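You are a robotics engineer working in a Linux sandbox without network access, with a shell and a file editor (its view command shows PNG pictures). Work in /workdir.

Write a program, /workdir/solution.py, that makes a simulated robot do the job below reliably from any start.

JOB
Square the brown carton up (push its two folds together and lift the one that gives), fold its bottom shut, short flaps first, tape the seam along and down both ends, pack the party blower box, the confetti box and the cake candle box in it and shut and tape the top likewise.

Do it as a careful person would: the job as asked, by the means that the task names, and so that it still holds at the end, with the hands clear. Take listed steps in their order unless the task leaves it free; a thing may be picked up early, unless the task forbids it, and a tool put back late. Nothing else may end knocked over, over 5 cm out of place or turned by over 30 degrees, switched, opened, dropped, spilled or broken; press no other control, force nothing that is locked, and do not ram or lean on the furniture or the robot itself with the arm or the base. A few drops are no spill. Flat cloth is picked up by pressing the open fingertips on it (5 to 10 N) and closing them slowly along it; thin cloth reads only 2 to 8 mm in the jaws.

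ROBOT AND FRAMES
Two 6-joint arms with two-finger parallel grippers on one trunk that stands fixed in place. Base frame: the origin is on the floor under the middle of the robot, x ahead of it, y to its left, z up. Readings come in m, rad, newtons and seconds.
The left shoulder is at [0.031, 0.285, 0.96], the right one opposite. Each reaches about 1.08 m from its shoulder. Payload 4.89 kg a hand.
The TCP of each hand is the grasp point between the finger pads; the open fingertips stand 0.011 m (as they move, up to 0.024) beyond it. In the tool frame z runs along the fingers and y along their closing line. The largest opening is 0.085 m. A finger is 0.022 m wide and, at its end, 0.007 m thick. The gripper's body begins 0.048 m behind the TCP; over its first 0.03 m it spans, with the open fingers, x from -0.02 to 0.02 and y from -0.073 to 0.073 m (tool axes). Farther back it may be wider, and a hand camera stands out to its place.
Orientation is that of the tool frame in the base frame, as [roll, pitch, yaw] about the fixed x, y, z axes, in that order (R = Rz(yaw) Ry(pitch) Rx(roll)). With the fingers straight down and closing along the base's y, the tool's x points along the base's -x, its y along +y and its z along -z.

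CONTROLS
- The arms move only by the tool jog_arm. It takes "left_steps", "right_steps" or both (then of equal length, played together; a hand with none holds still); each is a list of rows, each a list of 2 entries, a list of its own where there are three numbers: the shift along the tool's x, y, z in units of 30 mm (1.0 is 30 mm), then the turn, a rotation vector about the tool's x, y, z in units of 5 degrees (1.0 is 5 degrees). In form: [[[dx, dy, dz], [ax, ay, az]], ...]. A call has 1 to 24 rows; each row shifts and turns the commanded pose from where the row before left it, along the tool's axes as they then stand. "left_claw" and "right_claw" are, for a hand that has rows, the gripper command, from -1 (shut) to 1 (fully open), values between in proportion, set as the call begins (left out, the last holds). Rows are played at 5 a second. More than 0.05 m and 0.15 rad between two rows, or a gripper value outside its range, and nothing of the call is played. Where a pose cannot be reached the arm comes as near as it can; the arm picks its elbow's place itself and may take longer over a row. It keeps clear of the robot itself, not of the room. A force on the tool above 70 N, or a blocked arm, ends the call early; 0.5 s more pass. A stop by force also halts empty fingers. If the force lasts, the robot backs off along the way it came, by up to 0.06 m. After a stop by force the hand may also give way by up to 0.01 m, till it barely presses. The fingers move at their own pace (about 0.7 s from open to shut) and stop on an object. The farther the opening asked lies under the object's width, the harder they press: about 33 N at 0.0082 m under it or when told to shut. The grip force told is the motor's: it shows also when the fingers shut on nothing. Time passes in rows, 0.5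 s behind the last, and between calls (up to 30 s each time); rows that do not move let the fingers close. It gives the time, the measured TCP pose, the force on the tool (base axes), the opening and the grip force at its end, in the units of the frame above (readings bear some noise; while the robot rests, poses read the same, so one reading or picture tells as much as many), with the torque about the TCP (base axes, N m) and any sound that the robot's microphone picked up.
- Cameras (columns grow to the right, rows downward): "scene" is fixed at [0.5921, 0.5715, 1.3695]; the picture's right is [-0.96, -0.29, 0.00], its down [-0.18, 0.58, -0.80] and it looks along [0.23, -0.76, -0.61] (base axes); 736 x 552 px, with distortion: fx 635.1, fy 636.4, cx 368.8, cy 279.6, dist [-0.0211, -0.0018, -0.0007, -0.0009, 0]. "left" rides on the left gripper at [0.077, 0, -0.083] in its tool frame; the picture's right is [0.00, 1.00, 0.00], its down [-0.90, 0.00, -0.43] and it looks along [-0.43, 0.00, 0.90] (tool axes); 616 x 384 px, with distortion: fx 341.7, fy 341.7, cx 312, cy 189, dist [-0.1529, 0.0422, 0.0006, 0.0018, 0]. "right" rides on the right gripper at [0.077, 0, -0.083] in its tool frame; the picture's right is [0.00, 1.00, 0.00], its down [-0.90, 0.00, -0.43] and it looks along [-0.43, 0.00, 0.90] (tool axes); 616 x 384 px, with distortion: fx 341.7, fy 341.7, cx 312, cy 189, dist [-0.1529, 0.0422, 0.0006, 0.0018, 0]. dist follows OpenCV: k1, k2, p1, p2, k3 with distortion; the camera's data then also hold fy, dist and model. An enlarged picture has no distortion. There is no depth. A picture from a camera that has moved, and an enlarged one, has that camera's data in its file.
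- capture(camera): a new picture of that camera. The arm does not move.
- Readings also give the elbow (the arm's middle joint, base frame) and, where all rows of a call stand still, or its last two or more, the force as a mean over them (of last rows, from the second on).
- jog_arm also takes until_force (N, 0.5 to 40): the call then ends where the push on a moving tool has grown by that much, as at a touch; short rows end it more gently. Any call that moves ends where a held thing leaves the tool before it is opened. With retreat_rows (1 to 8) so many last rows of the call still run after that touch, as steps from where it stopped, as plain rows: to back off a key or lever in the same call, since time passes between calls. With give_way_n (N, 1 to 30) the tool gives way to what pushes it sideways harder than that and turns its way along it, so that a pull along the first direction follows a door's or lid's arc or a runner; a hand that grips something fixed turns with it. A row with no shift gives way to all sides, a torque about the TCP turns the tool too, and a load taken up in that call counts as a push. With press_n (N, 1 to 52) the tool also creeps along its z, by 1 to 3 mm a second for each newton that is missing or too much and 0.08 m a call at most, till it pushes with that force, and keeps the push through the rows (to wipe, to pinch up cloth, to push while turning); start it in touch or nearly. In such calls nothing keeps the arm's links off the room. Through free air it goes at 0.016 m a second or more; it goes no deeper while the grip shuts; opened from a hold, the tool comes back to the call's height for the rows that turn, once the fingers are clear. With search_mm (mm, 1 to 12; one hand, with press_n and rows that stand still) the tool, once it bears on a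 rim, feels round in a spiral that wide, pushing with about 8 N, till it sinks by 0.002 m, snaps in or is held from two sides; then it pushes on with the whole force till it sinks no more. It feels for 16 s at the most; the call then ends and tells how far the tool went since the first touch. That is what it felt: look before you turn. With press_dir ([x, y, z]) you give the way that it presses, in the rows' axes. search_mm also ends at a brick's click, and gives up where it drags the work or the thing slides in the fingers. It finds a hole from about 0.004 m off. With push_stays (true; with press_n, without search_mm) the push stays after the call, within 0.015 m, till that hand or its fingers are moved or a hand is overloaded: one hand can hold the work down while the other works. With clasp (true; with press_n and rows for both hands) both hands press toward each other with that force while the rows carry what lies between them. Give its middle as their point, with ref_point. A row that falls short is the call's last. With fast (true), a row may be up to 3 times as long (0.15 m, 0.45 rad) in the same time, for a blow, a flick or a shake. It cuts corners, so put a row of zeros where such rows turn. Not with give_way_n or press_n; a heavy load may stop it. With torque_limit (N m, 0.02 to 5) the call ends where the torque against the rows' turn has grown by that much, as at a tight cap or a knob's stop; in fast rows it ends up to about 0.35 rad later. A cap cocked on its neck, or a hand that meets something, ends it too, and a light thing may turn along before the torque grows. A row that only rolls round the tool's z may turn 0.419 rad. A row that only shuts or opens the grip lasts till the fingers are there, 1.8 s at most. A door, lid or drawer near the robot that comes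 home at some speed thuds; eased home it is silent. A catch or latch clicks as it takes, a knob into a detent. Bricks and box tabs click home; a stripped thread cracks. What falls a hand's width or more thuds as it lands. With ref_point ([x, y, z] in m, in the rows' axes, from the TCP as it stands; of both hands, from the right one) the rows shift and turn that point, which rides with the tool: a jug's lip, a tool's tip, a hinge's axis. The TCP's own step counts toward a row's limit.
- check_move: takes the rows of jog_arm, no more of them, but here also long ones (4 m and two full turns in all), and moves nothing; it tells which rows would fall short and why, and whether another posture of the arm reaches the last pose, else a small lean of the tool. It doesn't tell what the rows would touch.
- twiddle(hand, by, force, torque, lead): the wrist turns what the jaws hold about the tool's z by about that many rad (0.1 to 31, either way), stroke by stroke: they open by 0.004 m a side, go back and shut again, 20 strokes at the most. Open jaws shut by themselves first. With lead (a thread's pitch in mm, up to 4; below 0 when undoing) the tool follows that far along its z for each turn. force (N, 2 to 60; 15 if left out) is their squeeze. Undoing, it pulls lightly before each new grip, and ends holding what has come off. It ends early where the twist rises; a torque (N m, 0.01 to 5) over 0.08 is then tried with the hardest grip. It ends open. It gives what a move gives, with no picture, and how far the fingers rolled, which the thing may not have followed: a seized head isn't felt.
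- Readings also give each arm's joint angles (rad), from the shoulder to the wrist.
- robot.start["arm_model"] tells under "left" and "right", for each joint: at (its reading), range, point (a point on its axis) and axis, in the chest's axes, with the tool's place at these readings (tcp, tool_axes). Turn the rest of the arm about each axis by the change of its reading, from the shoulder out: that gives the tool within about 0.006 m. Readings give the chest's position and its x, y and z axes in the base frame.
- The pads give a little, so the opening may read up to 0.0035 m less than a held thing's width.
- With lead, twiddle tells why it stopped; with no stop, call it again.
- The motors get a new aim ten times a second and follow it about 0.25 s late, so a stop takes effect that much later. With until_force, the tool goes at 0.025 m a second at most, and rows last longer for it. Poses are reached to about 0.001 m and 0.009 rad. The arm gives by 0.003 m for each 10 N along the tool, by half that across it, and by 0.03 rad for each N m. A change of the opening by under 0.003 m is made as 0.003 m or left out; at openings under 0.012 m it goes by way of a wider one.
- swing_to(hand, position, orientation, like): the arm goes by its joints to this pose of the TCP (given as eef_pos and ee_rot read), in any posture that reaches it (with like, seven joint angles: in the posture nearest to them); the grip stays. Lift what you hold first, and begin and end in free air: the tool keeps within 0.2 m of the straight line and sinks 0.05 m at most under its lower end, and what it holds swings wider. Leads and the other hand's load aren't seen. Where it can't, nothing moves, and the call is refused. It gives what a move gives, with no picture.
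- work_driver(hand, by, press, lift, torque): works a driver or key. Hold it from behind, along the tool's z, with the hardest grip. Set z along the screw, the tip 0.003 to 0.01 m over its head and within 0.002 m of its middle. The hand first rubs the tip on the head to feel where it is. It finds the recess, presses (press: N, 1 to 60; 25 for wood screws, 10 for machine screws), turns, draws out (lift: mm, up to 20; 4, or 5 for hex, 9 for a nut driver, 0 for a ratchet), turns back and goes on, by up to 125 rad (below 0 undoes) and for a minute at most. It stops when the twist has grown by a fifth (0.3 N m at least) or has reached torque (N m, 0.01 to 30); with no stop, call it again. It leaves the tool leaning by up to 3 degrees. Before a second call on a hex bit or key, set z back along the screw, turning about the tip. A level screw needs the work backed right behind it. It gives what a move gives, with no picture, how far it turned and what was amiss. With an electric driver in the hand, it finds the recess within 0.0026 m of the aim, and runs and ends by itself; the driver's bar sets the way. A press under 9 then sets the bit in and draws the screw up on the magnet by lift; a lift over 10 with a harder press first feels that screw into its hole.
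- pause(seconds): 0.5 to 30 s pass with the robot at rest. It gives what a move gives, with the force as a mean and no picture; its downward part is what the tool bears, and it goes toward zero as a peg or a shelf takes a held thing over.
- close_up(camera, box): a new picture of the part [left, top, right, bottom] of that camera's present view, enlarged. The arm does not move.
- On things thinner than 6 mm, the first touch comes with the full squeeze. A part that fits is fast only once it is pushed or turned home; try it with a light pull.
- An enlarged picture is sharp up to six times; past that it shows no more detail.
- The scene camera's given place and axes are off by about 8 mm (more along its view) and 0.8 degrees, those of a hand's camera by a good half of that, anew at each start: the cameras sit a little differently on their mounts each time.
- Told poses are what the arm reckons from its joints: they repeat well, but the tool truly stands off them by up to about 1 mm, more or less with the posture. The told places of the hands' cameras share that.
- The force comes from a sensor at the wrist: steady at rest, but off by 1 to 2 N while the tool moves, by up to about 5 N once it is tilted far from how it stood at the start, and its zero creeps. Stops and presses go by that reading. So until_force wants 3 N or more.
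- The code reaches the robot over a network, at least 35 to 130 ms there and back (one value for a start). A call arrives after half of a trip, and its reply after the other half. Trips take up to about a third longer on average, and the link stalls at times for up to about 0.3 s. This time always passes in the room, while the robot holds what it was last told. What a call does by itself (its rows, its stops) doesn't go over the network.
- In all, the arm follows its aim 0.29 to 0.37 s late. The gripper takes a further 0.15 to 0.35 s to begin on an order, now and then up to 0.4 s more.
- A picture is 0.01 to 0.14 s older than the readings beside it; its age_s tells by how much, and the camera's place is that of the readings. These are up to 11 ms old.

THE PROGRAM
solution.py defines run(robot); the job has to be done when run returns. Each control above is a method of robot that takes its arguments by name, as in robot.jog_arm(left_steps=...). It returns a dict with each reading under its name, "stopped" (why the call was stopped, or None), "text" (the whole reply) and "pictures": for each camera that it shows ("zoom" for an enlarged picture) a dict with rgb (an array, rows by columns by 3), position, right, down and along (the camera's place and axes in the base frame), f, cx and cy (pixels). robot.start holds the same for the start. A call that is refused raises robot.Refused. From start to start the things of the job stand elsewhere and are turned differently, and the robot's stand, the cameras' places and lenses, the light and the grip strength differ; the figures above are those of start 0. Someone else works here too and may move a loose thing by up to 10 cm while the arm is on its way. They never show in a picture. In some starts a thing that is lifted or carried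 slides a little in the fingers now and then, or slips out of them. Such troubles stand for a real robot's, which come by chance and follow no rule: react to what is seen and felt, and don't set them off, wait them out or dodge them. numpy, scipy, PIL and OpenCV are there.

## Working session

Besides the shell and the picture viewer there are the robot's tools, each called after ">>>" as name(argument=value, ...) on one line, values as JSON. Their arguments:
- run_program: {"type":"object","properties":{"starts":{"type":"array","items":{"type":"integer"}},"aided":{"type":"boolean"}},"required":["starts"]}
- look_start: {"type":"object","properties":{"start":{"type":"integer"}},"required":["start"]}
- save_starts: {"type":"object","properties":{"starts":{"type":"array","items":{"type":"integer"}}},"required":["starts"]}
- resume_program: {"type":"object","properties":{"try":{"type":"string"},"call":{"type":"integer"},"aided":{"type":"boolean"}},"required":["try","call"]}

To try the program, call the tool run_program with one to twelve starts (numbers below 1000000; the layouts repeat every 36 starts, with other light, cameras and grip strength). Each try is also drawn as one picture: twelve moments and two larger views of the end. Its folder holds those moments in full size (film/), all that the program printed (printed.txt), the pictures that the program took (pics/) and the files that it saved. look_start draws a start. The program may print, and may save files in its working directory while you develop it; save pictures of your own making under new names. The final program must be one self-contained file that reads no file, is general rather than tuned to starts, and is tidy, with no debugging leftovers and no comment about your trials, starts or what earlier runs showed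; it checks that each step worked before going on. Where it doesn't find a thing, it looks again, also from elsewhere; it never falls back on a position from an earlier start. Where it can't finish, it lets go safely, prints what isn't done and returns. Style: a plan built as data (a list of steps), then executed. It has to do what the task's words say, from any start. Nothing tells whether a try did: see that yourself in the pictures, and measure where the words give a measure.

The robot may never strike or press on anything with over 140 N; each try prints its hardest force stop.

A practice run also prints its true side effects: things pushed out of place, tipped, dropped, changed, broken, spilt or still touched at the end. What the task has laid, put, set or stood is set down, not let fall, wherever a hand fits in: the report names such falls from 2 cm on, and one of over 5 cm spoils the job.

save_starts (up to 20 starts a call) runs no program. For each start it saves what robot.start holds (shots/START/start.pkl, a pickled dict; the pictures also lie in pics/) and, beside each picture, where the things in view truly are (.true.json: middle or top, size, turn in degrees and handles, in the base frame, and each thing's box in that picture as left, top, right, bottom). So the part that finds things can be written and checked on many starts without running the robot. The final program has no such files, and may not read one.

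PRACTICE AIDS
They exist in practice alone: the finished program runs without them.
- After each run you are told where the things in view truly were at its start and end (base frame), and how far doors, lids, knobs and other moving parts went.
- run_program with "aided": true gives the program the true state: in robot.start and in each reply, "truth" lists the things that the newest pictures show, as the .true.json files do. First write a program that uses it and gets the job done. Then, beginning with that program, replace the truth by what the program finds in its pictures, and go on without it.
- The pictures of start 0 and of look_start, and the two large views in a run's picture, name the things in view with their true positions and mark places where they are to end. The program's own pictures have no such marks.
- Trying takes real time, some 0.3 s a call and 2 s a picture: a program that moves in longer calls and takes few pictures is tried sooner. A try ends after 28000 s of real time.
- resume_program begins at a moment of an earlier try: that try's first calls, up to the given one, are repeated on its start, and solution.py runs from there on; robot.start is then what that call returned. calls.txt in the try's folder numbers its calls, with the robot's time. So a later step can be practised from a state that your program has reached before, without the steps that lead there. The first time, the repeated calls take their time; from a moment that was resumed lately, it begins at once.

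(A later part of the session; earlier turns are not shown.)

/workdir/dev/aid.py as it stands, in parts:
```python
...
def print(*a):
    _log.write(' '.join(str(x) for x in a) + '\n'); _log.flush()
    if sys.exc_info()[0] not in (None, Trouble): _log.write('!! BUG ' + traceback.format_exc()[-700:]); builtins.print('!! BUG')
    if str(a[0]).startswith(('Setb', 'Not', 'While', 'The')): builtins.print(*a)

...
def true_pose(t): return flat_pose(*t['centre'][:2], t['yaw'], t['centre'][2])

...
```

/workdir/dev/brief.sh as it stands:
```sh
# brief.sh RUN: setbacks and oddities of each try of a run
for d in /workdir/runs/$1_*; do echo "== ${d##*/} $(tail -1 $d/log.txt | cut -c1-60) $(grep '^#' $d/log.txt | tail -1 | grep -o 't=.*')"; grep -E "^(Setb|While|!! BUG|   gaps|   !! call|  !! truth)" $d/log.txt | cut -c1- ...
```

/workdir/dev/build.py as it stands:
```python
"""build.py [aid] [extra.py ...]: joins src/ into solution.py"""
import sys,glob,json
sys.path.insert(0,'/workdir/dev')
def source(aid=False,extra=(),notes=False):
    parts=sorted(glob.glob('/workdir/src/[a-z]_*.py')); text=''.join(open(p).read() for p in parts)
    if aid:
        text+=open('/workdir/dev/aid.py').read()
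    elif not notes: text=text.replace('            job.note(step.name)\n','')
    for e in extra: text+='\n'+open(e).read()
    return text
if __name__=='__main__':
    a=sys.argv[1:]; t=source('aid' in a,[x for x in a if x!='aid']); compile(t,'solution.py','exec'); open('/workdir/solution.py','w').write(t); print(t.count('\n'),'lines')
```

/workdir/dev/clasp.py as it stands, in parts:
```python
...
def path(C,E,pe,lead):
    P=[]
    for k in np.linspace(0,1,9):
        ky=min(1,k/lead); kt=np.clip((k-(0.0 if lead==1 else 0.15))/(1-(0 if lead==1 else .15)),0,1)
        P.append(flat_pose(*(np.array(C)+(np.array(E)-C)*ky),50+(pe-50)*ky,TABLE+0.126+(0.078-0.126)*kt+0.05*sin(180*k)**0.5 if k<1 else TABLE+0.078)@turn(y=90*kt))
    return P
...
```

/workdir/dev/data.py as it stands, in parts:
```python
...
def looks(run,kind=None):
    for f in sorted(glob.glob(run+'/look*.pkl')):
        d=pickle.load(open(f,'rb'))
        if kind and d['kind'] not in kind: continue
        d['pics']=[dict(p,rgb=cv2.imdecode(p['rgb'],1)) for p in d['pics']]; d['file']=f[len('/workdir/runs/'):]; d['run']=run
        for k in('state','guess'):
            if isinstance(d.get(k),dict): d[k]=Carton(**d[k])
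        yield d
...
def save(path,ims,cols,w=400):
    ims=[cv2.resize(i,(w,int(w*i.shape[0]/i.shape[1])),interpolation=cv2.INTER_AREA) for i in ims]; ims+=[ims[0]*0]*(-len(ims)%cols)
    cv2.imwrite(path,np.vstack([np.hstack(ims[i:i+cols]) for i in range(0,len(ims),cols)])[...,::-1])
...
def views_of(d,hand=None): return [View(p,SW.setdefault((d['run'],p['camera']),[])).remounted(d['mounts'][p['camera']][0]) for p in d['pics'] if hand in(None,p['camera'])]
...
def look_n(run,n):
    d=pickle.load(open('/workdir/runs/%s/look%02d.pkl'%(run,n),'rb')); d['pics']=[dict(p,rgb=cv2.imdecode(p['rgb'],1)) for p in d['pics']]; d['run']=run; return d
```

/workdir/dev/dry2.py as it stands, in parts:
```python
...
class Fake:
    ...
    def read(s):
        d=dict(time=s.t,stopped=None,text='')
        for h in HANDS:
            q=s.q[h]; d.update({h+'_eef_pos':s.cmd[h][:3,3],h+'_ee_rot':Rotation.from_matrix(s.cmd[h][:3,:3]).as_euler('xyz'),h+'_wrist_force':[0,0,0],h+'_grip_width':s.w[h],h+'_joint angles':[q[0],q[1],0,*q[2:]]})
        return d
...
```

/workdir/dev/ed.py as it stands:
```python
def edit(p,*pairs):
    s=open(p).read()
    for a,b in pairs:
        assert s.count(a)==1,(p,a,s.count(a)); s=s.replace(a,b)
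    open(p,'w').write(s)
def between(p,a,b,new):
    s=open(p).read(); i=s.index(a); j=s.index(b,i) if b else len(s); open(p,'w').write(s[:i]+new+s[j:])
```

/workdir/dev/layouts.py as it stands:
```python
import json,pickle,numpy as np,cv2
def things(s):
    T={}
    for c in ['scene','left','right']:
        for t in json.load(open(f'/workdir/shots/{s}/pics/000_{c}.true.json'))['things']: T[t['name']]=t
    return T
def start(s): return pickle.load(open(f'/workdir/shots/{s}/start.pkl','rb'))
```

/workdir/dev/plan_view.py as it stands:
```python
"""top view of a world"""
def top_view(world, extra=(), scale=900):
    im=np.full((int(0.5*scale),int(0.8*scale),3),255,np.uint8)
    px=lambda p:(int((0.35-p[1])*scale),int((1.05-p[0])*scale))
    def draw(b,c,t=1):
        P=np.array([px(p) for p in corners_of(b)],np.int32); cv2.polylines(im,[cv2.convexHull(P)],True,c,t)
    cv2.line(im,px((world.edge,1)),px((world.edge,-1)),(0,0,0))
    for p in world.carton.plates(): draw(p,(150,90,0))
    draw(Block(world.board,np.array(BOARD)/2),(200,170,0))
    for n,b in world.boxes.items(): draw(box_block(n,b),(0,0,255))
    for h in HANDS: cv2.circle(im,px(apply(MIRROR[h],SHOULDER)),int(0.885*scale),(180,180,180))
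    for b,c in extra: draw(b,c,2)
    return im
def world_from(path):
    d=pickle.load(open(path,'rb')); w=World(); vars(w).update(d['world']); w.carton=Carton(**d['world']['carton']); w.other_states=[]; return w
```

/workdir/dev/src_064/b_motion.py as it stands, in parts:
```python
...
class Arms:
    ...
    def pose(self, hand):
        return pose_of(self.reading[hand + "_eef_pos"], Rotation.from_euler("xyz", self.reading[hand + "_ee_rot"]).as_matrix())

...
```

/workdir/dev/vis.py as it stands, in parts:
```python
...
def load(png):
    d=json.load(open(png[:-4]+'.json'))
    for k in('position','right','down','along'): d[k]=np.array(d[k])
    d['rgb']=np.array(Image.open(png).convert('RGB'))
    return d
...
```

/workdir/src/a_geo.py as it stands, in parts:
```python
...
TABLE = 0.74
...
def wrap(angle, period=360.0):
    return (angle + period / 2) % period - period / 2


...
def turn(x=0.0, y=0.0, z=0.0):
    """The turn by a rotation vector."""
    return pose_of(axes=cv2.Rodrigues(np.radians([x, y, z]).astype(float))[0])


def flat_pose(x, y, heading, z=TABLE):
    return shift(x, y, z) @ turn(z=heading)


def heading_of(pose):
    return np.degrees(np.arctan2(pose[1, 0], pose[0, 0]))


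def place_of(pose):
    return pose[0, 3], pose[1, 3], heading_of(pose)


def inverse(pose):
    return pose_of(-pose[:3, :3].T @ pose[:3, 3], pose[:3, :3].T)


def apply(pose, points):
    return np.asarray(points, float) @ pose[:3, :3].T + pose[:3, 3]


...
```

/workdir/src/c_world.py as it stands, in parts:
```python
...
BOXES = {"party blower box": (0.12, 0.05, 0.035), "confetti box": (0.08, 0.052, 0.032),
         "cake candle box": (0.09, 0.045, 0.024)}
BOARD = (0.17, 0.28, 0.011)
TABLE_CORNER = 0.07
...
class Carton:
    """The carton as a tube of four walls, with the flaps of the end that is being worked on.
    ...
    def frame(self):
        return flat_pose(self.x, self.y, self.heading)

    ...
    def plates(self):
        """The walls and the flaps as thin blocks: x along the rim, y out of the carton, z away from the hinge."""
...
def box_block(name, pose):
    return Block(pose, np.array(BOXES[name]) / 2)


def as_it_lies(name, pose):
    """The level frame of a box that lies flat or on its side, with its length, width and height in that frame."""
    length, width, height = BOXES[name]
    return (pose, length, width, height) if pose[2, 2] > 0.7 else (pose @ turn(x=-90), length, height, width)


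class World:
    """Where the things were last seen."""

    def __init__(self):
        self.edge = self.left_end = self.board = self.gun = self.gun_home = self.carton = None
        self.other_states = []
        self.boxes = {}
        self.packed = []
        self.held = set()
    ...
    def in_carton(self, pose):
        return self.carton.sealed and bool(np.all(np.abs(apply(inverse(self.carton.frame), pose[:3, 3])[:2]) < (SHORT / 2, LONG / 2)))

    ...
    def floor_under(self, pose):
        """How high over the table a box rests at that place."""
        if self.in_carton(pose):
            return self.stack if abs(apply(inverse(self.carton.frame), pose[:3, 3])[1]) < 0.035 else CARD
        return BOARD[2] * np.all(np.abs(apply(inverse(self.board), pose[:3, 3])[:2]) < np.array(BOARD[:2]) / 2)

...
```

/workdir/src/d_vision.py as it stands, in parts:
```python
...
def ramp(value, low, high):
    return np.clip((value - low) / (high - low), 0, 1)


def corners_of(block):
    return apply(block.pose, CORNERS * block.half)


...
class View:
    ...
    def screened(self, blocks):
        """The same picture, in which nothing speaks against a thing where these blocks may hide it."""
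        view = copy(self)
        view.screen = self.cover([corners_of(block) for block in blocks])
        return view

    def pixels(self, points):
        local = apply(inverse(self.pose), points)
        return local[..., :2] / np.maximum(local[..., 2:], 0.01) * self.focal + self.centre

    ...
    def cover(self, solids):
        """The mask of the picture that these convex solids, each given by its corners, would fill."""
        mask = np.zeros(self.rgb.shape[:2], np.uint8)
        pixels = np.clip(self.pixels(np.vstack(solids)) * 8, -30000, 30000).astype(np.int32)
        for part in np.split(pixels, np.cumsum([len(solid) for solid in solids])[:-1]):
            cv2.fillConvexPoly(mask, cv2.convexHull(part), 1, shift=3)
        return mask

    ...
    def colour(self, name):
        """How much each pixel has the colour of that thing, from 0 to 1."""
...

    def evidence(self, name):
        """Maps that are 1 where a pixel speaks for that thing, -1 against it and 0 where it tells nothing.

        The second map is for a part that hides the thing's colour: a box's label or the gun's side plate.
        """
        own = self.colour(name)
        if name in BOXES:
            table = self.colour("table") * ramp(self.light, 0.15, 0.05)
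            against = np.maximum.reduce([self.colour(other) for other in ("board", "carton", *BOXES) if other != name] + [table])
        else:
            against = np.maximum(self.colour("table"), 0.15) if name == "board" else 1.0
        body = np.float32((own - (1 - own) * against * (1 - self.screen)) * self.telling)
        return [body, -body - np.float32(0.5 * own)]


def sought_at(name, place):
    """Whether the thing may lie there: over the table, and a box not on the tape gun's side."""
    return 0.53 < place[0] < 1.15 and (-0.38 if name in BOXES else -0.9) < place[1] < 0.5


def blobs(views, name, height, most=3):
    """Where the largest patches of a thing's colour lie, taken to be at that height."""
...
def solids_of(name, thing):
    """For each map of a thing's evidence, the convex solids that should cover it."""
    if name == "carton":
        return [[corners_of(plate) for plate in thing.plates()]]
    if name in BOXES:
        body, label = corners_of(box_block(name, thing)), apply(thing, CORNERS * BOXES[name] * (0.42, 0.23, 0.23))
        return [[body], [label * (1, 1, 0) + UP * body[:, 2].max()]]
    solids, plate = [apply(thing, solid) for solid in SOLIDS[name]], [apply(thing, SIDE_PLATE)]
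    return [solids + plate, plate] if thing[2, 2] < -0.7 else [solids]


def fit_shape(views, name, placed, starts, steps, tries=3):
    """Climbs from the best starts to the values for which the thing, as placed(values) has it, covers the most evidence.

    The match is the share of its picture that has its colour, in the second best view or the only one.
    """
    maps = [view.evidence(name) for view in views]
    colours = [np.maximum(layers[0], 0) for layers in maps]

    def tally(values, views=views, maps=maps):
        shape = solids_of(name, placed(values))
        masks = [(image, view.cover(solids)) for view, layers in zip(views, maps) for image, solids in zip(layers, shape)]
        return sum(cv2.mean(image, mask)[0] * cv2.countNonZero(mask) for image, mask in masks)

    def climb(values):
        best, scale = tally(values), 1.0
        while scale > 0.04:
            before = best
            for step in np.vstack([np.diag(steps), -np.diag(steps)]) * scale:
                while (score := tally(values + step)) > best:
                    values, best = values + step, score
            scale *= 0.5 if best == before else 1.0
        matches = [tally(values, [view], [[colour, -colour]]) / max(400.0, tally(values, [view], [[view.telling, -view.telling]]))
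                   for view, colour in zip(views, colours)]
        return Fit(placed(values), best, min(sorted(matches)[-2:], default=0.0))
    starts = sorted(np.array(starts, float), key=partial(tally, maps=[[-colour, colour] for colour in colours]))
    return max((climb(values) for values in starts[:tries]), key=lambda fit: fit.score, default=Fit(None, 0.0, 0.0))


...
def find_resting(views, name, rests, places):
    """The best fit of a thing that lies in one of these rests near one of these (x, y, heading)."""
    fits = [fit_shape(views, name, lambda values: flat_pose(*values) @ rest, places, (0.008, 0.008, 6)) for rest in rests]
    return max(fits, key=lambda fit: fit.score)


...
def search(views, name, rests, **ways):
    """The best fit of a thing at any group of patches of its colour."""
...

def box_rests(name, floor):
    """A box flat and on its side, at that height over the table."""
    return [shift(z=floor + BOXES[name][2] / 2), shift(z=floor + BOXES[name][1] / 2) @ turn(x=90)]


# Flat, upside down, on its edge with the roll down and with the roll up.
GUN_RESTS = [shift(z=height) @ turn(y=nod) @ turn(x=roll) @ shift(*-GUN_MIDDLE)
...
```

```bash
cd /workdir; export OMP_NUM_THREADS=1 OPENBLAS_NUM_THREADS=1; rm -rf dev/src_066; cp -r src dev/src_066; cat > /tmp/b1.py <<'E'
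exec(open('/workdir/dev/data.py').read())
for run in sorted(glob.glob('/workdir/runs/0[56][0-9]_*')):
    last={}
    for f in sorted(glob.glob(run+'/look*.pkl')):
        d=pickle.load(open(f,'rb'))
        if not isinstance(d,dict) or d.get('kind')!='survey' or not d.get('step','').startswith('pack') or 'before' not in d: continue
        n=d['step'][9:]; t=d['truth'].get(n); c=d['before']['carton']
        if not t: key=None; s='not seen'
        else:
            C=Carton(**c); p=apply(inverse(C.frame),t['centre']); key=(n,*np.round(p,2),t['tilt']//10); s='in carton frame %s tilt %d yaw %.0f'%(np.round(1000*p).astype(int),t['tilt'],wrap(t['yaw']-C.heading,180))
        if key!=last.get(n,0): print(f[len('/workdir/runs/'):-4],n[:8],s)
        last[n]=key
E
python3 /tmp/b1.py; bash dev/brief.sh 060 | grep -E '^==' | cut -c1-110
```

```text
051_start132/look25 party bl in carton frame [246  21  17] tilt 180 yaw 13
051_start132/look34 cake can in carton frame [280 172  23] tilt 0 yaw 79
051_start65/look22 confetti in carton frame [272  73  27] tilt 0 yaw 27
051_start65/look23 confetti in carton frame [261 102  27] tilt 0 yaw 31
051_start95/look19 party bl in carton frame [303 117  28] tilt 0 yaw 79
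051_start95/look21 party bl in carton frame [305 117  28] tilt 0 yaw 80
052_start1009/look23 confetti in carton frame [469 255  27] tilt 0 yaw -66
052_start1016/look24 confetti in carton frame [344 170  27] tilt 0 yaw 14
052_start1020/look19 party bl in carton frame [318 178  28] tilt 0 yaw 89
052_start1023/look22 confetti in carton frame [378 114  27] tilt 0 yaw 40
052_start1023/look23 confetti in carton frame [327 137  27] tilt 0 yaw 36
057_start1022/look23 confetti in carton frame [161 174  27] tilt 0 yaw -42
057_start1025/look20 party bl in carton frame [432 227  28] tilt 0 yaw -28
057_start1026/look26 cake can in carton frame [188 134  23] tilt 0 yaw -36
057_start1036/look23 confetti in carton frame [376 260  27] tilt 0 yaw -46
059_start1032/look25 confetti in carton frame [196   9  16] tilt 0 yaw -50
059_start1037/look23 confetti in carton frame [226  55  27] tilt 0 yaw 11
059_start1037/look28 cake can in carton frame [216 113  23] tilt 0 yaw 20
059_start1040/look26 cake can in carton frame [196 179  23] tilt 0 yaw -46
059_start1042/look21 party bl in carton frame [255 -41  17] tilt 0 yaw -51
060_start1043/look20 party bl in carton frame [ 4  3 21] tilt 0 yaw -8
060_start1043/look23 confetti in carton frame [37 26 55] tilt 7 yaw 2
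060_start1044/look34 party bl in carton frame [-4 52 25] tilt 180 yaw 9
060_start1044/look35 party bl in carton frame [-1 17 25] tilt 180 yaw 5
060_start1044/look36 party bl in carton frame [-2 37 25] tilt 172 yaw -1
060_start1044/look40 party bl in carton frame [-2 37 24] tilt 172 yaw -2
060_start1044/look44 party bl in carton frame [-3  0 21] tilt 180 yaw -0
060_start1044/look45 party bl in carton frame [ 2 13 21] tilt 180 yaw -0
060_start1044/look47 party bl in carton frame [-2 -3 21] tilt 180 yaw -0
060_start1046/look20 party bl not seen
060_start1046/look25 confetti in carton frame [179  41  21] tilt 12 yaw -75
060_start1046/look27 confetti in carton frame [175  39  16] tilt 0 yaw -75
060_start1046/look29 confetti in carton frame [160  17  16] tilt 0 yaw -83
060_start1046/look33 confetti in carton frame [167  20  16] tilt 0 yaw -83
060_start1049/look28 party bl in carton frame [ 5  1 21] tilt 0 yaw 0
060_start1049/look36 cake can in carton frame [270 153  23] tilt 0 yaw -52
060_start1049/look39 cake can in carton frame [208 190  23] tilt 0 yaw -48
060_start1049/look51 cake can in carton frame [215 191  23] tilt 0 yaw -47
060_start1052/look21 party bl in carton frame [212   2  24] tilt 174 yaw -39
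060_start1052/look22 party bl in carton frame [229   4  23] tilt 174 yaw -24
060_start1052/look31 cake can in carton frame [20 -1 83] tilt 0 yaw -5
060_start1052/look32 cake can in carton frame [ 8 15 83] tilt 0 yaw -5
060_start1052/look34 cake can in carton frame [ 8 15 83] tilt 0 yaw -5
060_start1052/look44 cake can in carton frame [ 8 15 83] tilt 0 yaw -5
060_start1052/look46 cake can in carton frame [ 8 15 83] tilt 0 yaw -5
060_start1055/look22 party bl in carton frame [-10 -32  32] tilt 81 yaw 10
060_start1055/look28 party bl in carton frame [235 278  23] tilt 14 yaw -78
060_start1055/look37 cake can in carton frame [ 0  0 83] tilt 0 yaw -2
060_start1058/look24 confetti in carton frame [19 -1 55] tilt 0 yaw 7
060_start1058/look27 cake can in carton frame [157  37  22] tilt 90 yaw -79
060_start1063/look21 party bl in carton frame [ -1 -20  24] tilt 5 yaw -2
060_start1063/look27 confetti in carton frame [26  1 55] tilt 0 yaw 18
060_start1068/look21 party bl in carton frame [284  21  25] tilt 90 yaw -5
060_start1068/look23 party bl in carton frame [154 -33  25] tilt 90 yaw -50
060_start1068/look24 party bl in carton frame [156 -36  25] tilt 90 yaw -50
060_start1068/look28 party bl in carton frame [154 -42  25] tilt 90 yaw -50
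060_start1071/look28 confetti in carton frame [-12  67  47] tilt 90 yaw -90
064_start1045/look28 cake can in carton frame [365 205  23] tilt 0 yaw -72
064_start1059/look23 confetti in carton frame [370 149  27] tilt 0 yaw 37
== 060_start1043 Not done: tape the top; put the tape gun back after the top; t=830 call 352
== 060_start1044 Not done: pack the party blower box; pack the confetti box;  t=2072 call 874
== 060_start1046 Not done: pack the confetti box; pack the cake candle box; f t=1068 call 458
== 060_start1049 Not done: pack the cake candle box; fold the top's short fla t=1614 call 682
== 060_start1052 Not done: pack the cake candle box; fold the top's short fla t=1468 call 617
== 060_start1055 The carton is packed and taped. t=1532 call 643
== 060_start1058 Not done: pack the cake candle box; fold the top's short fla t=1175 call 494
== 060_start1063 Not done: put the tape gun back after the top; check the top t=1055 call 458
== 060_start1068 Not done: pack the party blower box; pack the confetti box;  t=1555 call 637
== 060_start1071 Not done: pack the confetti box; pack the cake candle box; f t=1187 call 484
```

```bash
cd /workdir; export OMP_NUM_THREADS=1 OPENBLAS_NUM_THREADS=1; python3 - <<'E'
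import sys; sys.path.insert(0,'dev')
from data import *
ims=[]
for run,n in (('060_start1044',34),('060_start1043',23),('060_start1055',22),('060_start1071',28),('060_start1052',32),('060_start1068',23),('060_start1058',27),('060_start1046',25)):
    d=look_n(run,n); t=d['truth'][d['step'][9:]]; V=views_of(d); c=np.array(t['centre'])
    def good(v):
        p=v.pixels(c); return (v.colour(d['step'][9:])[int(max(0,p[1]-40)):int(max(0,p[1]+40)),int(max(0,p[0]-40)):int(max(0,p[0]+40))]).sum()
    for v in sorted(V,key=good)[::-1][:2]:
        p=v.pixels(c); im=cv2.getRectSubPix(np.uint8(np.clip(v.rgb,0,255)),(170,150),(float(p[0]),float(p[1]))); im=cv2.resize(im,(340,300)); cv2.putText(im,run[-4:],(3,15),0,0.5,(255,255,0)); ims.append(im)
save('v/a.png',ims,4,340)
E
```

```text
(no output)
```

View /workdir/v/a.png

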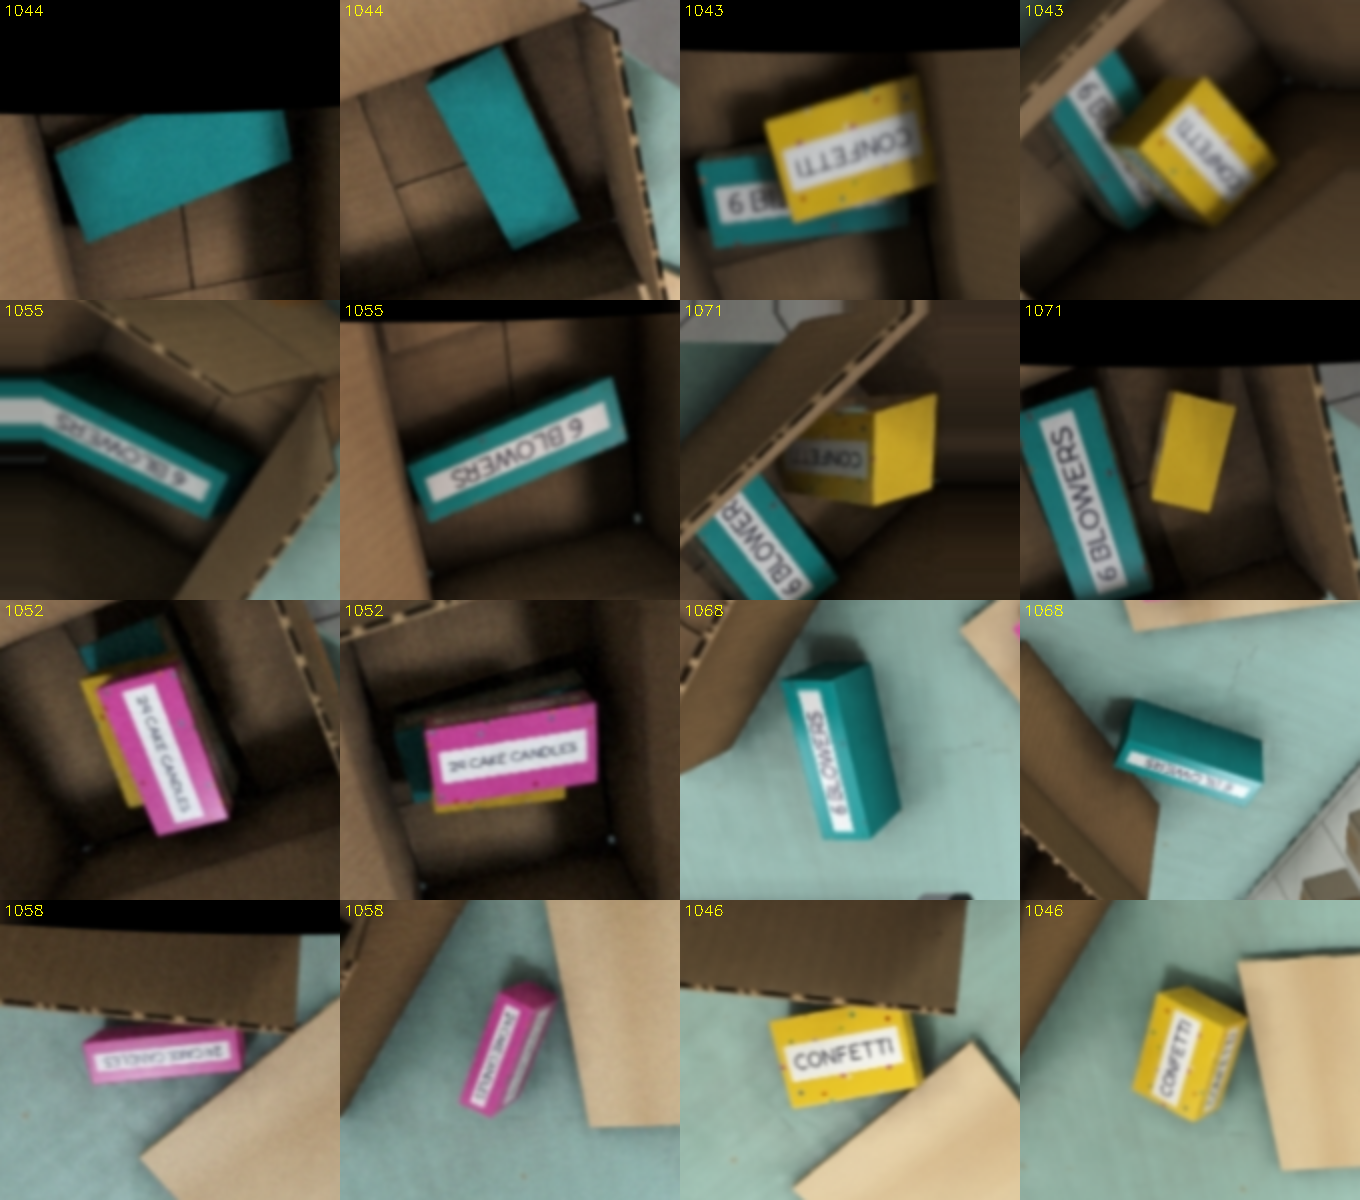

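```bash
cd /workdir; for s in 1049 1052 1058 1068 1071; do echo == $s; grep -E '^Setb|^While' runs/060_start$s/log.txt | cut -c25-150 | uniq -c | tail -7; done; cat dev/packsim.py | cut -c1-200 | head -40
```

```text
== 1049
      1 tape the bottom: the tape gun has slipped out of the fingers.
      1 pack the party blower box: INJECTED drop of the party blower box at 1.00, [ 847. -113.  984.].
      1 pack the cake candle box: the cake candle box was not between the fingers, which read 0.042 m.
      8 pack the cake candle box: the right hand cannot reach where it has to go.
== 1052
      1 pack the party blower box: INJECTED drop of the party blower box at 0.47, [ 832. -120. 1022.].
      1 pack the cake candle box: INJECTED drop of the cake candle box at 0.91, [ 788. -217. 1033.].
      1 pack the cake candle box: the cake candle box was not between the fingers, which read 0.019 m.
      3 pack the cake candle box: the cake candle box was not between the fingers, which read 0.020 m.
      3 pack the cake candle box: the cake candle box was not between the fingers, which read 0.019 m.
      1 pack the cake candle box: the cake candle box was not between the fingers, which read 0.020 m.
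== 1058
      1 pack the confetti box: INJECTED drop of the confetti box at 1.00, [ 712. -189.  979.].
      1 pack the cake candle box: INJECTED drop of the cake candle box at 0.54, [764. -44. 965.].
      8 pack the cake candle box: a hand has met something on its way in.
== 1068
      1 pack the party blower box: INJECTED drop of the party blower box at 0.25, [795. -87. 997.].
      8 pack the party blower box: a hand has met something on its way in.
== 1071
      1 tape the bottom: the tape gun has slipped out of the fingers.
      1 pack the confetti box: INJECTED drop of the confetti box at 0.74, [ 738. -102. 1009.].
      8 pack the confetti box: a hand has met something on its way in.
exec(open('/workdir/dev/data.py').read()); exec(open('/workdir/dev/plan_view.py').read())
from types import SimpleNamespace
from layouts import things
EDGE=json.load(open('/workdir/dev/edges.json'))
def world_of(S,rng):
    w=World(); T=things(S); b=T['party blower box']; w.edge=EDGE[str(S)]+rng.normal()*.003
    c=T.get('brown carton',dict(centre=[.85,-.2],yaw=-90)); f=flat_pose(*c['centre'][:2],c['yaw']+90)@shift(y=-SHORT/2)
    w.carton=Carton(f[0,3],f[1,3],heading_of(f),sealed=True)
    w.gun=true_gun(T.get('red tape gun',dict(centre=[w.edge+.21,f[1,3]-.33],yaw=0)))
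    w.board=true_pose(T.get('order board',dict(centre=[*b['centre'][:2],.745],yaw=b['yaw']+2))); w.boxes={n:shift(*rng.normal(size=2)*.002)@true_pose(T[n]) for n in BOXES}
    w.left_end=corners_of(Block(w.board,np.array(BOARD)/2))[:,1].max()-0.005
    job=SimpleNamespace(world=w); g=work_place(job)@shift(*rng.normal(size=2)*.004)@turn(z=-2+rng.normal())
    w.carton=w.carton.at(g,corner=91.,lying=False,flaps=(rng.uniform(-36,-26),0.,rng.uniform(-32,-23),0.))
    return job
def disturb(w,name,rng):
    for _ in range(200):
        a=rng.uniform(0,360); r=rng.uniform(.03,.1); p=shift(r*cos(a),r*sin(a))@w.boxes[name]@turn(z=rng.normal()*8)
        p[2,3]=TABLE+BOXES[name][2]/2+w.floor_under(p); b=box_block(name,p)
        if w.inside_table(footprint(b))>0.01 and min(gap_between(b,o) for o in [box_block(n,q) for n,q in w.boxes.items() if n!=name]+[w.carton.block])>0.015:
            w.boxes[name]=p; return
def one(a):
    S,k=a; rng=np.random.default_rng(S*100+k); job=world_of(S,rng); w=job.world; out=[]; moved=rng.integers(3) if k else -1
    for i,name in enumerate(BOXES):
        if i==moved: disturb(w,name,rng); out.append('*')
        for _ in range(6):
            if best_grip(w,'right',name,w.boxes[name],PACKING_GRIP)[0] is not None: out.append('R'); break
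            hand,g=next(((h,g) for h in HANDS for g in [best_grip(w,h,name,w.boxes[name])[0]] if g is not None),(0,None))
            t=time.time()
            try:
                if g is None:
                    hand,touch,pull=rake_way(w,name); out.append('k%s%.0f(%.0fs)'%(hand[0],1000*np.linalg.norm(pull),time.time()-t)); w.boxes[name]=shift(*pull)@w.boxes[name]; continue
                w.boxes[name]=relay_place(w,hand,name,inverse(g)@w.boxes[name],0); out.append('%s%.0f'%(hand[0],1000*w.inside_table(footprint(box_block(name,w.boxes[name])))))
            except Trouble as e: out.append('NO '+str(e)[:15]); cv2.imwrite('/tmp/fail_%d_%d.png'%a,top_view(w)[...,::-1]); return a,out
        else: out.append('STUCK'); cv2.imwrite('/tmp/fail_%d_%d.png'%a,top_view(w,[(box_block(name,w.boxes[name]),(255,0,0))])[...,::-1]); return a,out
        del w.boxes[name]
    return a,out
if __name__=='__main__':
    from multiprocessing import Pool
    K=int(sys.argv[1]); rows={}
    with Pool(2) as P:
```

```bash
cd /workdir; python3 - <<'E'
import glob,re,collections
C=collections.Counter(); N=0
for d in sorted(glob.glob('runs/05[2-9]_*')+glob.glob('runs/06[04]_*')):
    try: L=open(d+'/log.txt').read().split('\n')
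    except: continue
    if not any(l.startswith('# lay the flat') for l in L): continue
    N+=1; step=''
    for l in L:
        if l.startswith('#'): step=re.sub(r' t=.*','',l[2:])
        m=re.search(r'moved \[\s*(-?\d+)\.\s+(-?\d+)\.',l)
        if m and (int(m[1])**2+int(m[2])**2)**.5>45 and step: C['carton moved in: '+step]+=1; print(d[5:],step,m[0]) if not step.startswith(('lay','spread')) else 0
        if l.startswith('Setb') and 'INJ' not in l and '060' not in d: C[re.sub(r'[\d.]+','',l[24:110])]+=1
print(N)
for k,v in C.most_common(32): print(v,k)
E
```

```text
060_start1044 tip the carton on its side moved [153. -12.
58
10 tape the bottom: the tape gun is out of reach
9 pack the party blower box: the party blower box is not where it should be
9 tape the top: the gun is not to be seen
8 pack the confetti box: the confetti box is not to be seen
6 spread the long flaps: a hand has met something on its way in
5 stand it up, bottom on top: there is no place to look from
5 tape the top: the tape gun's handle was not between the fingers, which read  m
5 put the tape gun back after the bottom: the tape gun's handle was not between the fing
5 tape the bottom: the tape gun has slipped out of the fingers
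3 tape the bottom: the tape gun's handle has slipped out of the fingers
3 tape the top: the tape gun has swivelled in the fingers
2 stand it up, bottom on top: the carton does not stand at the work place
2 tape the top: the tape gun's handle has slipped out of the fingers
2 make it stay square: a hand has met something on its way in
2 put the tape gun back after the bottom: the tape gun's handle has slipped out of the f
2 pack the confetti box: a hand has met something on its way in
2 check the top's tape: no tape shows on stretch  of the seam, stretch  of the seam, s
2 pack the cake candle box: a hand has met something on its way in
1 pack the confetti box: the confetti box has slipped out of the fingers
1 stand it up, bottom on top: the carton is not as it should be
1 tape the bottom: the tape gun does not lie flat
1 put the tape gun back after the bottom: a hand has met something on its way in
1 pack the party blower box: the party blower box has slipped out of the fingers
1 tape the top: a push met nothing
1 tape the top: the tape gun's handle is not gripped at the right place
1 pack the confetti box: the confetti box sits askew in the fingers
1 pack the party blower box: the party blower box was not between the fingers, which rea
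1 carton moved in: tip the carton on its side
1 carton moved in: spread the long flaps
1 tape the top: the tape gun has slipped out of the fingers
```

```bash
cd /workdir; export OMP_NUM_THREADS=1 OPENBLAS_NUM_THREADS=1; python3 - <<'E'
import sys; sys.path.insert(0,'dev')
from ed import *
between('src/d_vision.py','    def evidence(self, name):','def sought_at','''    def patches(self, name):
        """The outlines of the patches of a thing's colour."""
        mask = cv2.morphologyEx(np.uint8(self.colour(name) * self.telling > 0.5), cv2.MORPH_CLOSE, np.ones((9, 9)))
        return cv2.findContours(mask, cv2.RETR_EXTERNAL, cv2.CHAIN_APPROX_SIMPLE)[0]

    def box_evidence(self, name):
        """A box's patches are filled in for its labels. Its sides may lie in deep shade, so its top has a second map that tells more against it."""
        filled = np.zeros(self.rgb.shape[:2], np.uint8)
        for patch in self.patches(name):
            cv2.fillConvexPoly(filled, cv2.convexHull(patch), 1)
        own = np.maximum(self.colour(name), cv2.erode(filled, np.ones((5, 5))))
        table = self.colour("table") * ramp(self.light, 0.15, 0.05)
        others = np.maximum.reduce([self.colour(other) for other in ("board", "carton", *BOXES) if other != name] + [table])
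        against = (1 - own) * others * (1 - self.screen)
        return [np.float32(image * self.telling) for image in (own - SIDEW * against, -(1 - SIDEW) * against)]

    def evidence(self, name):
        """Maps that are 1 where a pixel speaks for that thing, -1 against it and 0 where it tells nothing.

        The second map is for the gun's side plate, where that hides its colour.
        """
        if name in BOXES:
            return self.box_evidence(name)
        own = self.colour(name)
        against = np.maximum(self.colour("table"), 0.15) if name == "board" else 1.0
        body = np.float32((own - (1 - own) * against * (1 - self.screen)) * self.telling)
        return [body, -body - np.float32(0.5 * own)]


SIDEW = 0.4
''')
between('src/d_vision.py','''        body, label = corners_of''','''    solids, plate =''','''        body = corners_of(box_block(name, thing))
        return [[body], [body[np.argsort(body[:, 2])[4:]]]]
''')
edit('src/d_vision.py',('''        matches = [tally(values, [view], [[colour, -colour]]) / max(400.0, tally(values, [view], [[view.telling, -view.telling]]))
                   for view, colour in zip(views, colours)]''','''        matches = [tally(values, [view], [in_sight(colour)]) / max(400.0, tally(values, [view], [in_sight(view.telling)])) for view, colour in zip(views, colours)]'''),
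('maps=[[-colour, colour] for colour in colours]','maps=[in_sight(-colour) for colour in colours]'),
('''    def climb(values):
        best, scale''','''    def in_sight(image):
        return [image, -image] if name == "gun" else [image]

    def climb(values):
        best, scale'''))
E
cat > /tmp/b2.py <<'E'
import sys; sys.path.insert(0,'/workdir/dev')
exec(open('/workdir/dev/data.py').read())
OLD={}; exec(''.join(open(p).read() for p in sorted(glob.glob('/workdir/dev/src_066/[a-e]_*.py'))),OLD)
def world_at(s):
    w=World(); vars(w).update({k:copy(v) for k,v in s.items()}); w.carton=w.carton and Carton(**w.carton); w.other_states=[Carton(**c) for c in w.other_states]; return w
def one(run):
    out=[]
    for d in looks(run):
        V=views_of(d)
        if d['kind']!='box': continue
        hand,name=d['args']; t=d['truth'].get(name); w=world_at(d['before']); last=w.boxes[name]
        if not t or t['tilt']>3: continue
        T=true_pose(t); row=[]
        def err(f): e=inverse(T)@f.thing; return [1000*e[0,3],1000*e[1,3],wrap(heading_of(e),180),f.match]
        ov=OLD['View'].__new__(OLD['View']); vars(ov).update(vars(V[0]))
        rests=box_rests(name,w.floor_under(last))[:1]
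        row.append(err(OLD['find_resting']([ov],name,rests,[place_of(last)])))
        for W in (1.0,0.4,0.1):
            globals()['SIDEW']=W; row.append(err(find_resting(V,name,rests,[place_of(last)])))
        out.append((w.in_carton(last),name,row))
    return out
from multiprocessing import Pool
with Pool(2) as P: R=sum(P.map(one,sorted(glob.glob('/workdir/runs/064_*')+glob.glob('/workdir/runs/060_*'))),[])
np.set_printoptions(precision=1)
for inside in (0,1):
    for n in BOXES:
        A=np.array([r[2] for r in R if r[0]==inside and r[1]==n]); print(inside,n[:6],len(A),*['| rms %s max %s m%.2f'%(np.sqrt((A[:,k,:3]**2).mean(0)),np.abs(A[:,k,:3]).max(0).round(),A[:,k,3].min()) for k in range(4)])
E
time python3 /tmp/b2.py
```

```text
0 party  32 | rms [3.3 2.1 0.5] max [12.  5.  1.] m0.66 | rms [2.6 2.  0.5] max [9. 5. 1.] m0.82 | rms [2.7 2.  0.5] max [9. 5. 1.] m0.82 | rms [2.7 2.  0.5] max [9. 5. 1.] m0.82
0 confet 30 | rms [1.9 1.6 0.6] max [7. 5. 2.] m0.54 | rms [1.9 1.5 0.5] max [7. 4. 1.] m0.63 | rms [2.1 1.5 0.7] max [8. 4. 3.] m0.63 | rms [2.1 1.5 0.5] max [8. 4. 1.] m0.63
0 cake c 34 | rms [2.  1.9 0.7] max [8. 6. 1.] m0.75 | rms [1.9 1.9 0.5] max [8. 5. 1.] m0.91 | rms [2.  1.9 0.4] max [8. 5. 1.] m0.91 | rms [2.  1.9 0.4] max [8. 5. 1.] m0.91
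1 party  15 | rms [1.7 1.2 0.8] max [3. 3. 2.] m0.77 | rms [1.5 1.1 0.5] max [2. 3. 1.] m0.93 | rms [1.5 1.1 0.5] max [2. 3. 1.] m0.93 | rms [1.5 1.1 0.5] max [2. 3. 1.] m0.93
1 confet 17 | rms [1.5 1.2 1.4] max [3. 2. 4.] m0.77 | rms [0.9 1.3 1.5] max [2. 2. 3.] m0.98 | rms [1.2 1.3 1.5] max [4. 2. 3.] m0.98 | rms [1.3 1.3 1.5] max [4. 2. 3.] m0.98
1 cake c 21 | rms [ 5.7 20.2  0.7] max [14. 34.  2.] m0.37 | rms [0.8 0.9 0.7] max [2. 2. 1.] m0.96 | rms [0.8 0.9 0.7] max [2. 2. 1.] m0.96 | rms [1.  0.9 0.7] max [3. 2. 1.] m0.96
real	0m31.752s
user	0m58.287s
sys	0m1.415s
```

```bash
cd /workdir; export OMP_NUM_THREADS=1 OPENBLAS_NUM_THREADS=1; python3 - <<'E'
import sys; sys.path.insert(0,'dev')
from ed import *
between('src/d_vision.py','def box_rests','# Flat, upside down','''def find_tumbled(views, name, near, plates):
    """The best fit of a box near that point: flat, on its side or on its end, at any height and tilt."""
    def placed(rest, values):
        return flat_pose(*values[:4]) @ turn(*np.clip(values[4:], -40, 40)) @ rest

    def between(view, plate):
        return np.prod(apply(inverse(plate.pose), [view.pose[:3, 3], near])[:, 1]) < 0
    views = [view.screened([plate for plate in plates if between(view, plate)]) for view in views]
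    starts = [(*way, z, 0, 0) for z in TABLE + np.array([0.02, 0.05, 0.08])
              for way in all_ways(place for place in blobs(views, name, z + 0.01, most=1) if np.linalg.norm(place - near[:2]) < 0.08)]
    return max((fit_shape(views, name, partial(placed, rest), starts, (0.008, 0.008, 6, 0.008, 6, 6)) for rest in BOX_RESTS), key=lambda fit: fit.score)


''')
edit('src/d_vision.py',
('''        pixels = np.clip(self.pixels(np.vstack(solids)) * 8, -30000, 30000).astype(np.int32)
        for part in np.split(pixels, np.cumsum([len(solid) for solid in solids])[:-1]):
            cv2.fillConvexPoly(mask, cv2.convexHull(part), 1, shift=3)
''','''        for solid in solids:
            cv2.fillConvexPoly(mask, cv2.convexHull(np.clip(self.pixels(solid) * 8, -30000, 30000).astype(np.int32)), 1, shift=3)
'''))
between('src/c_world.py','def as_it_lies','class World','''def as_it_lies(name, pose):
    """A box's frame with z out of the face that is on top, and its length, width and height in that frame."""
    rest = max(BOX_RESTS, key=lambda rest: (pose @ inverse(rest))[2, 2])
    return pose @ inverse(rest), *np.abs(rest[:3, :3] @ BOXES[name])


''')
edit('src/c_world.py',('BOARD = (0.17','BOX_RESTS = FLAT, ON_SIDE, ON_END = turn(), turn(x=90), turn(y=-90)\nBOARD = (0.17'))
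E
cat > /tmp/b3.py <<'E'
exec(open('/workdir/dev/data.py').read())
CASES=[('1043',20),('1043',23),('1044',34),('1044',36),('1044',45),('1046',25),('1046',29),('1049',28),('1052',21),('1052',31),('1052',32),('1055',22),('1055',28),('1058',24),('1058',27),('1063',21),('1063',27),('1068',21),('1068',23),('1071',28)]
def one(c):
    d=look_n('060_start'+c[0],c[1]); n=d['step'][9:]; t=d['truth'][n]; C=Carton(**d['after']['carton']); near=d['after']['boxes'][n][:3,3]
    V=views_of(d); s='%s %s tilt %3d survey err %s'%(c[0],n[:5],t['tilt'],np.round(1000*(near-t['centre'])).astype(int))
    for W in (1.0,0.4):
        globals()['SIDEW']=W; t0=time.time(); f=find_tumbled(V,n,near,C.plates())
        if f.thing is None: s+=' | none'; continue
        L,*dims=as_it_lies(n,f.thing); s+=' | %s yaw %.0f h%.0f tilt %.0f m%.2f %.0fs'%(np.round(1000*(f.thing[:3,3]-t['centre'])).astype(int),wrap(heading_of(L)-t['yaw'],180),1000*dims[2],np.degrees(np.arccos(L[2,2])),f.match,time.time()-t0)
    return s
from multiprocessing import Pool
with Pool(2) as P: print('\n'.join(P.map(one,CASES)))
E
time python3 /tmp/b3.py
```

```text
1043 party tilt   0 survey err [1 0 1] | [ 1 -2  5] yaw 0 h35 tilt 10 m0.94 3s | [ 2 -2  4] yaw -1 h35 tilt 4 m0.90 3s
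1043 confe tilt   7 survey err [-1  1  0] | [-1 -1  6] yaw -2 h32 tilt 15 m0.98 3s | [-1  0  4] yaw -1 h32 tilt 3 m0.97 3s
1044 party tilt 180 survey err [ 0 -3 -4] | [1 0 4] yaw -0 h35 tilt 6 m0.94 3s | [ 0  1 14] yaw -2 h35 tilt 17 m0.93 3s
1044 party tilt 172 survey err [ 3 -2 -3] | [ 3 -2  4] yaw 1 h35 tilt 11 m0.89 4s | [ 1  0 13] yaw -3 h35 tilt 19 m0.85 4s
1044 party tilt 180 survey err [ 28 -20   1] | [ 4  0 -2] yaw 2 h35 tilt 11 m0.90 4s | [ 3 -2  3] yaw 2 h35 tilt 40 m0.87 4s
1046 confe tilt  12 survey err [ 2 -2 -5] | [0 1 2] yaw -1 h32 tilt 5 m0.95 3s | [0 1 1] yaw -1 h32 tilt 6 m0.94 3s
1046 confe tilt   0 survey err [0 1 0] | [0 2 2] yaw 1 h32 tilt 2 m0.87 3s | [-2  1  3] yaw -1 h32 tilt 5 m0.88 3s
1049 party tilt   0 survey err [2 0 1] | [ 2 -1  7] yaw -1 h35 tilt 17 m0.86 4s | [-1  3 17] yaw -7 h35 tilt 19 m0.80 4s
1052 party tilt 174 survey err [ 1 -2 -7] | [-2 -1  2] yaw -0 h35 tilt 5 m0.90 3s | [-3 -1  2] yaw 1 h35 tilt 3 m0.89 3s
1052 cake  tilt   0 survey err [ 33 -17   1] | [0 0 5] yaw -1 h24 tilt 5 m0.85 3s | [0 1 5] yaw -2 h24 tilt 2 m0.86 3s
1052 cake  tilt   0 survey err [40 -8  1] | [-1  1  5] yaw -0 h24 tilt 12 m0.86 3s | [0 1 3] yaw -1 h24 tilt 7 m0.85 3s
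1055 party tilt  81 survey err [  6  -5 -10] | [-2 -1  7] yaw -0 h50 tilt 9 m0.90 4s | [-2 -1  8] yaw -2 h50 tilt 10 m0.90 4s
1055 party tilt  14 survey err [ 0  4 -6] | [-1  3 -6] yaw 1 h35 tilt 15 m0.95 3s | [-2  2 -4] yaw 1 h50 tilt 33 m0.94 3s
1058 confe tilt   0 survey err [0 1 0] | [-2  2  3] yaw -1 h32 tilt 6 m0.98 3s | [-2  2  3] yaw -1 h32 tilt 6 m0.98 3s
1058 cake  tilt  90 survey err [ -1  -8 -10] | [-1  0  0] yaw -0 h45 tilt 1 m0.94 3s | [-1  0  0] yaw -0 h45 tilt 1 m0.94 3s
1063 party tilt   5 survey err [-2 -2 -2] | [ 1 -1 -4] yaw 2 h35 tilt 9 m0.93 3s | [ 0 -1 -2] yaw 1 h35 tilt 40 m0.87 3s
1063 confe tilt   0 survey err [-1 -3  0] | [-1  0 -3] yaw 1 h32 tilt 9 m0.95 3s | [-1 -1 -3] yaw 4 h32 tilt 19 m0.95 3s
1068 party tilt  90 survey err [ 7 -1 -8] | [1 2 4] yaw -2 h50 tilt 3 m0.96 3s | [0 2 5] yaw -1 h50 tilt 2 m0.96 3s
1068 party tilt  90 survey err [  2 -10  -8] | [-1 -1  1] yaw 1 h50 tilt 1 m0.91 4s | [-1 -1  1] yaw 0 h50 tilt 2 m0.91 3s
1071 confe tilt  90 survey err [  1  23 -28] | [-1 -1  6] yaw -32 h80 tilt 2 m0.97 3s | [-1 -1  5] yaw -32 h80 tilt 2 m0.98 3s
real	1m13.001s
user	2m11.650s
sys	0m0.731s
```

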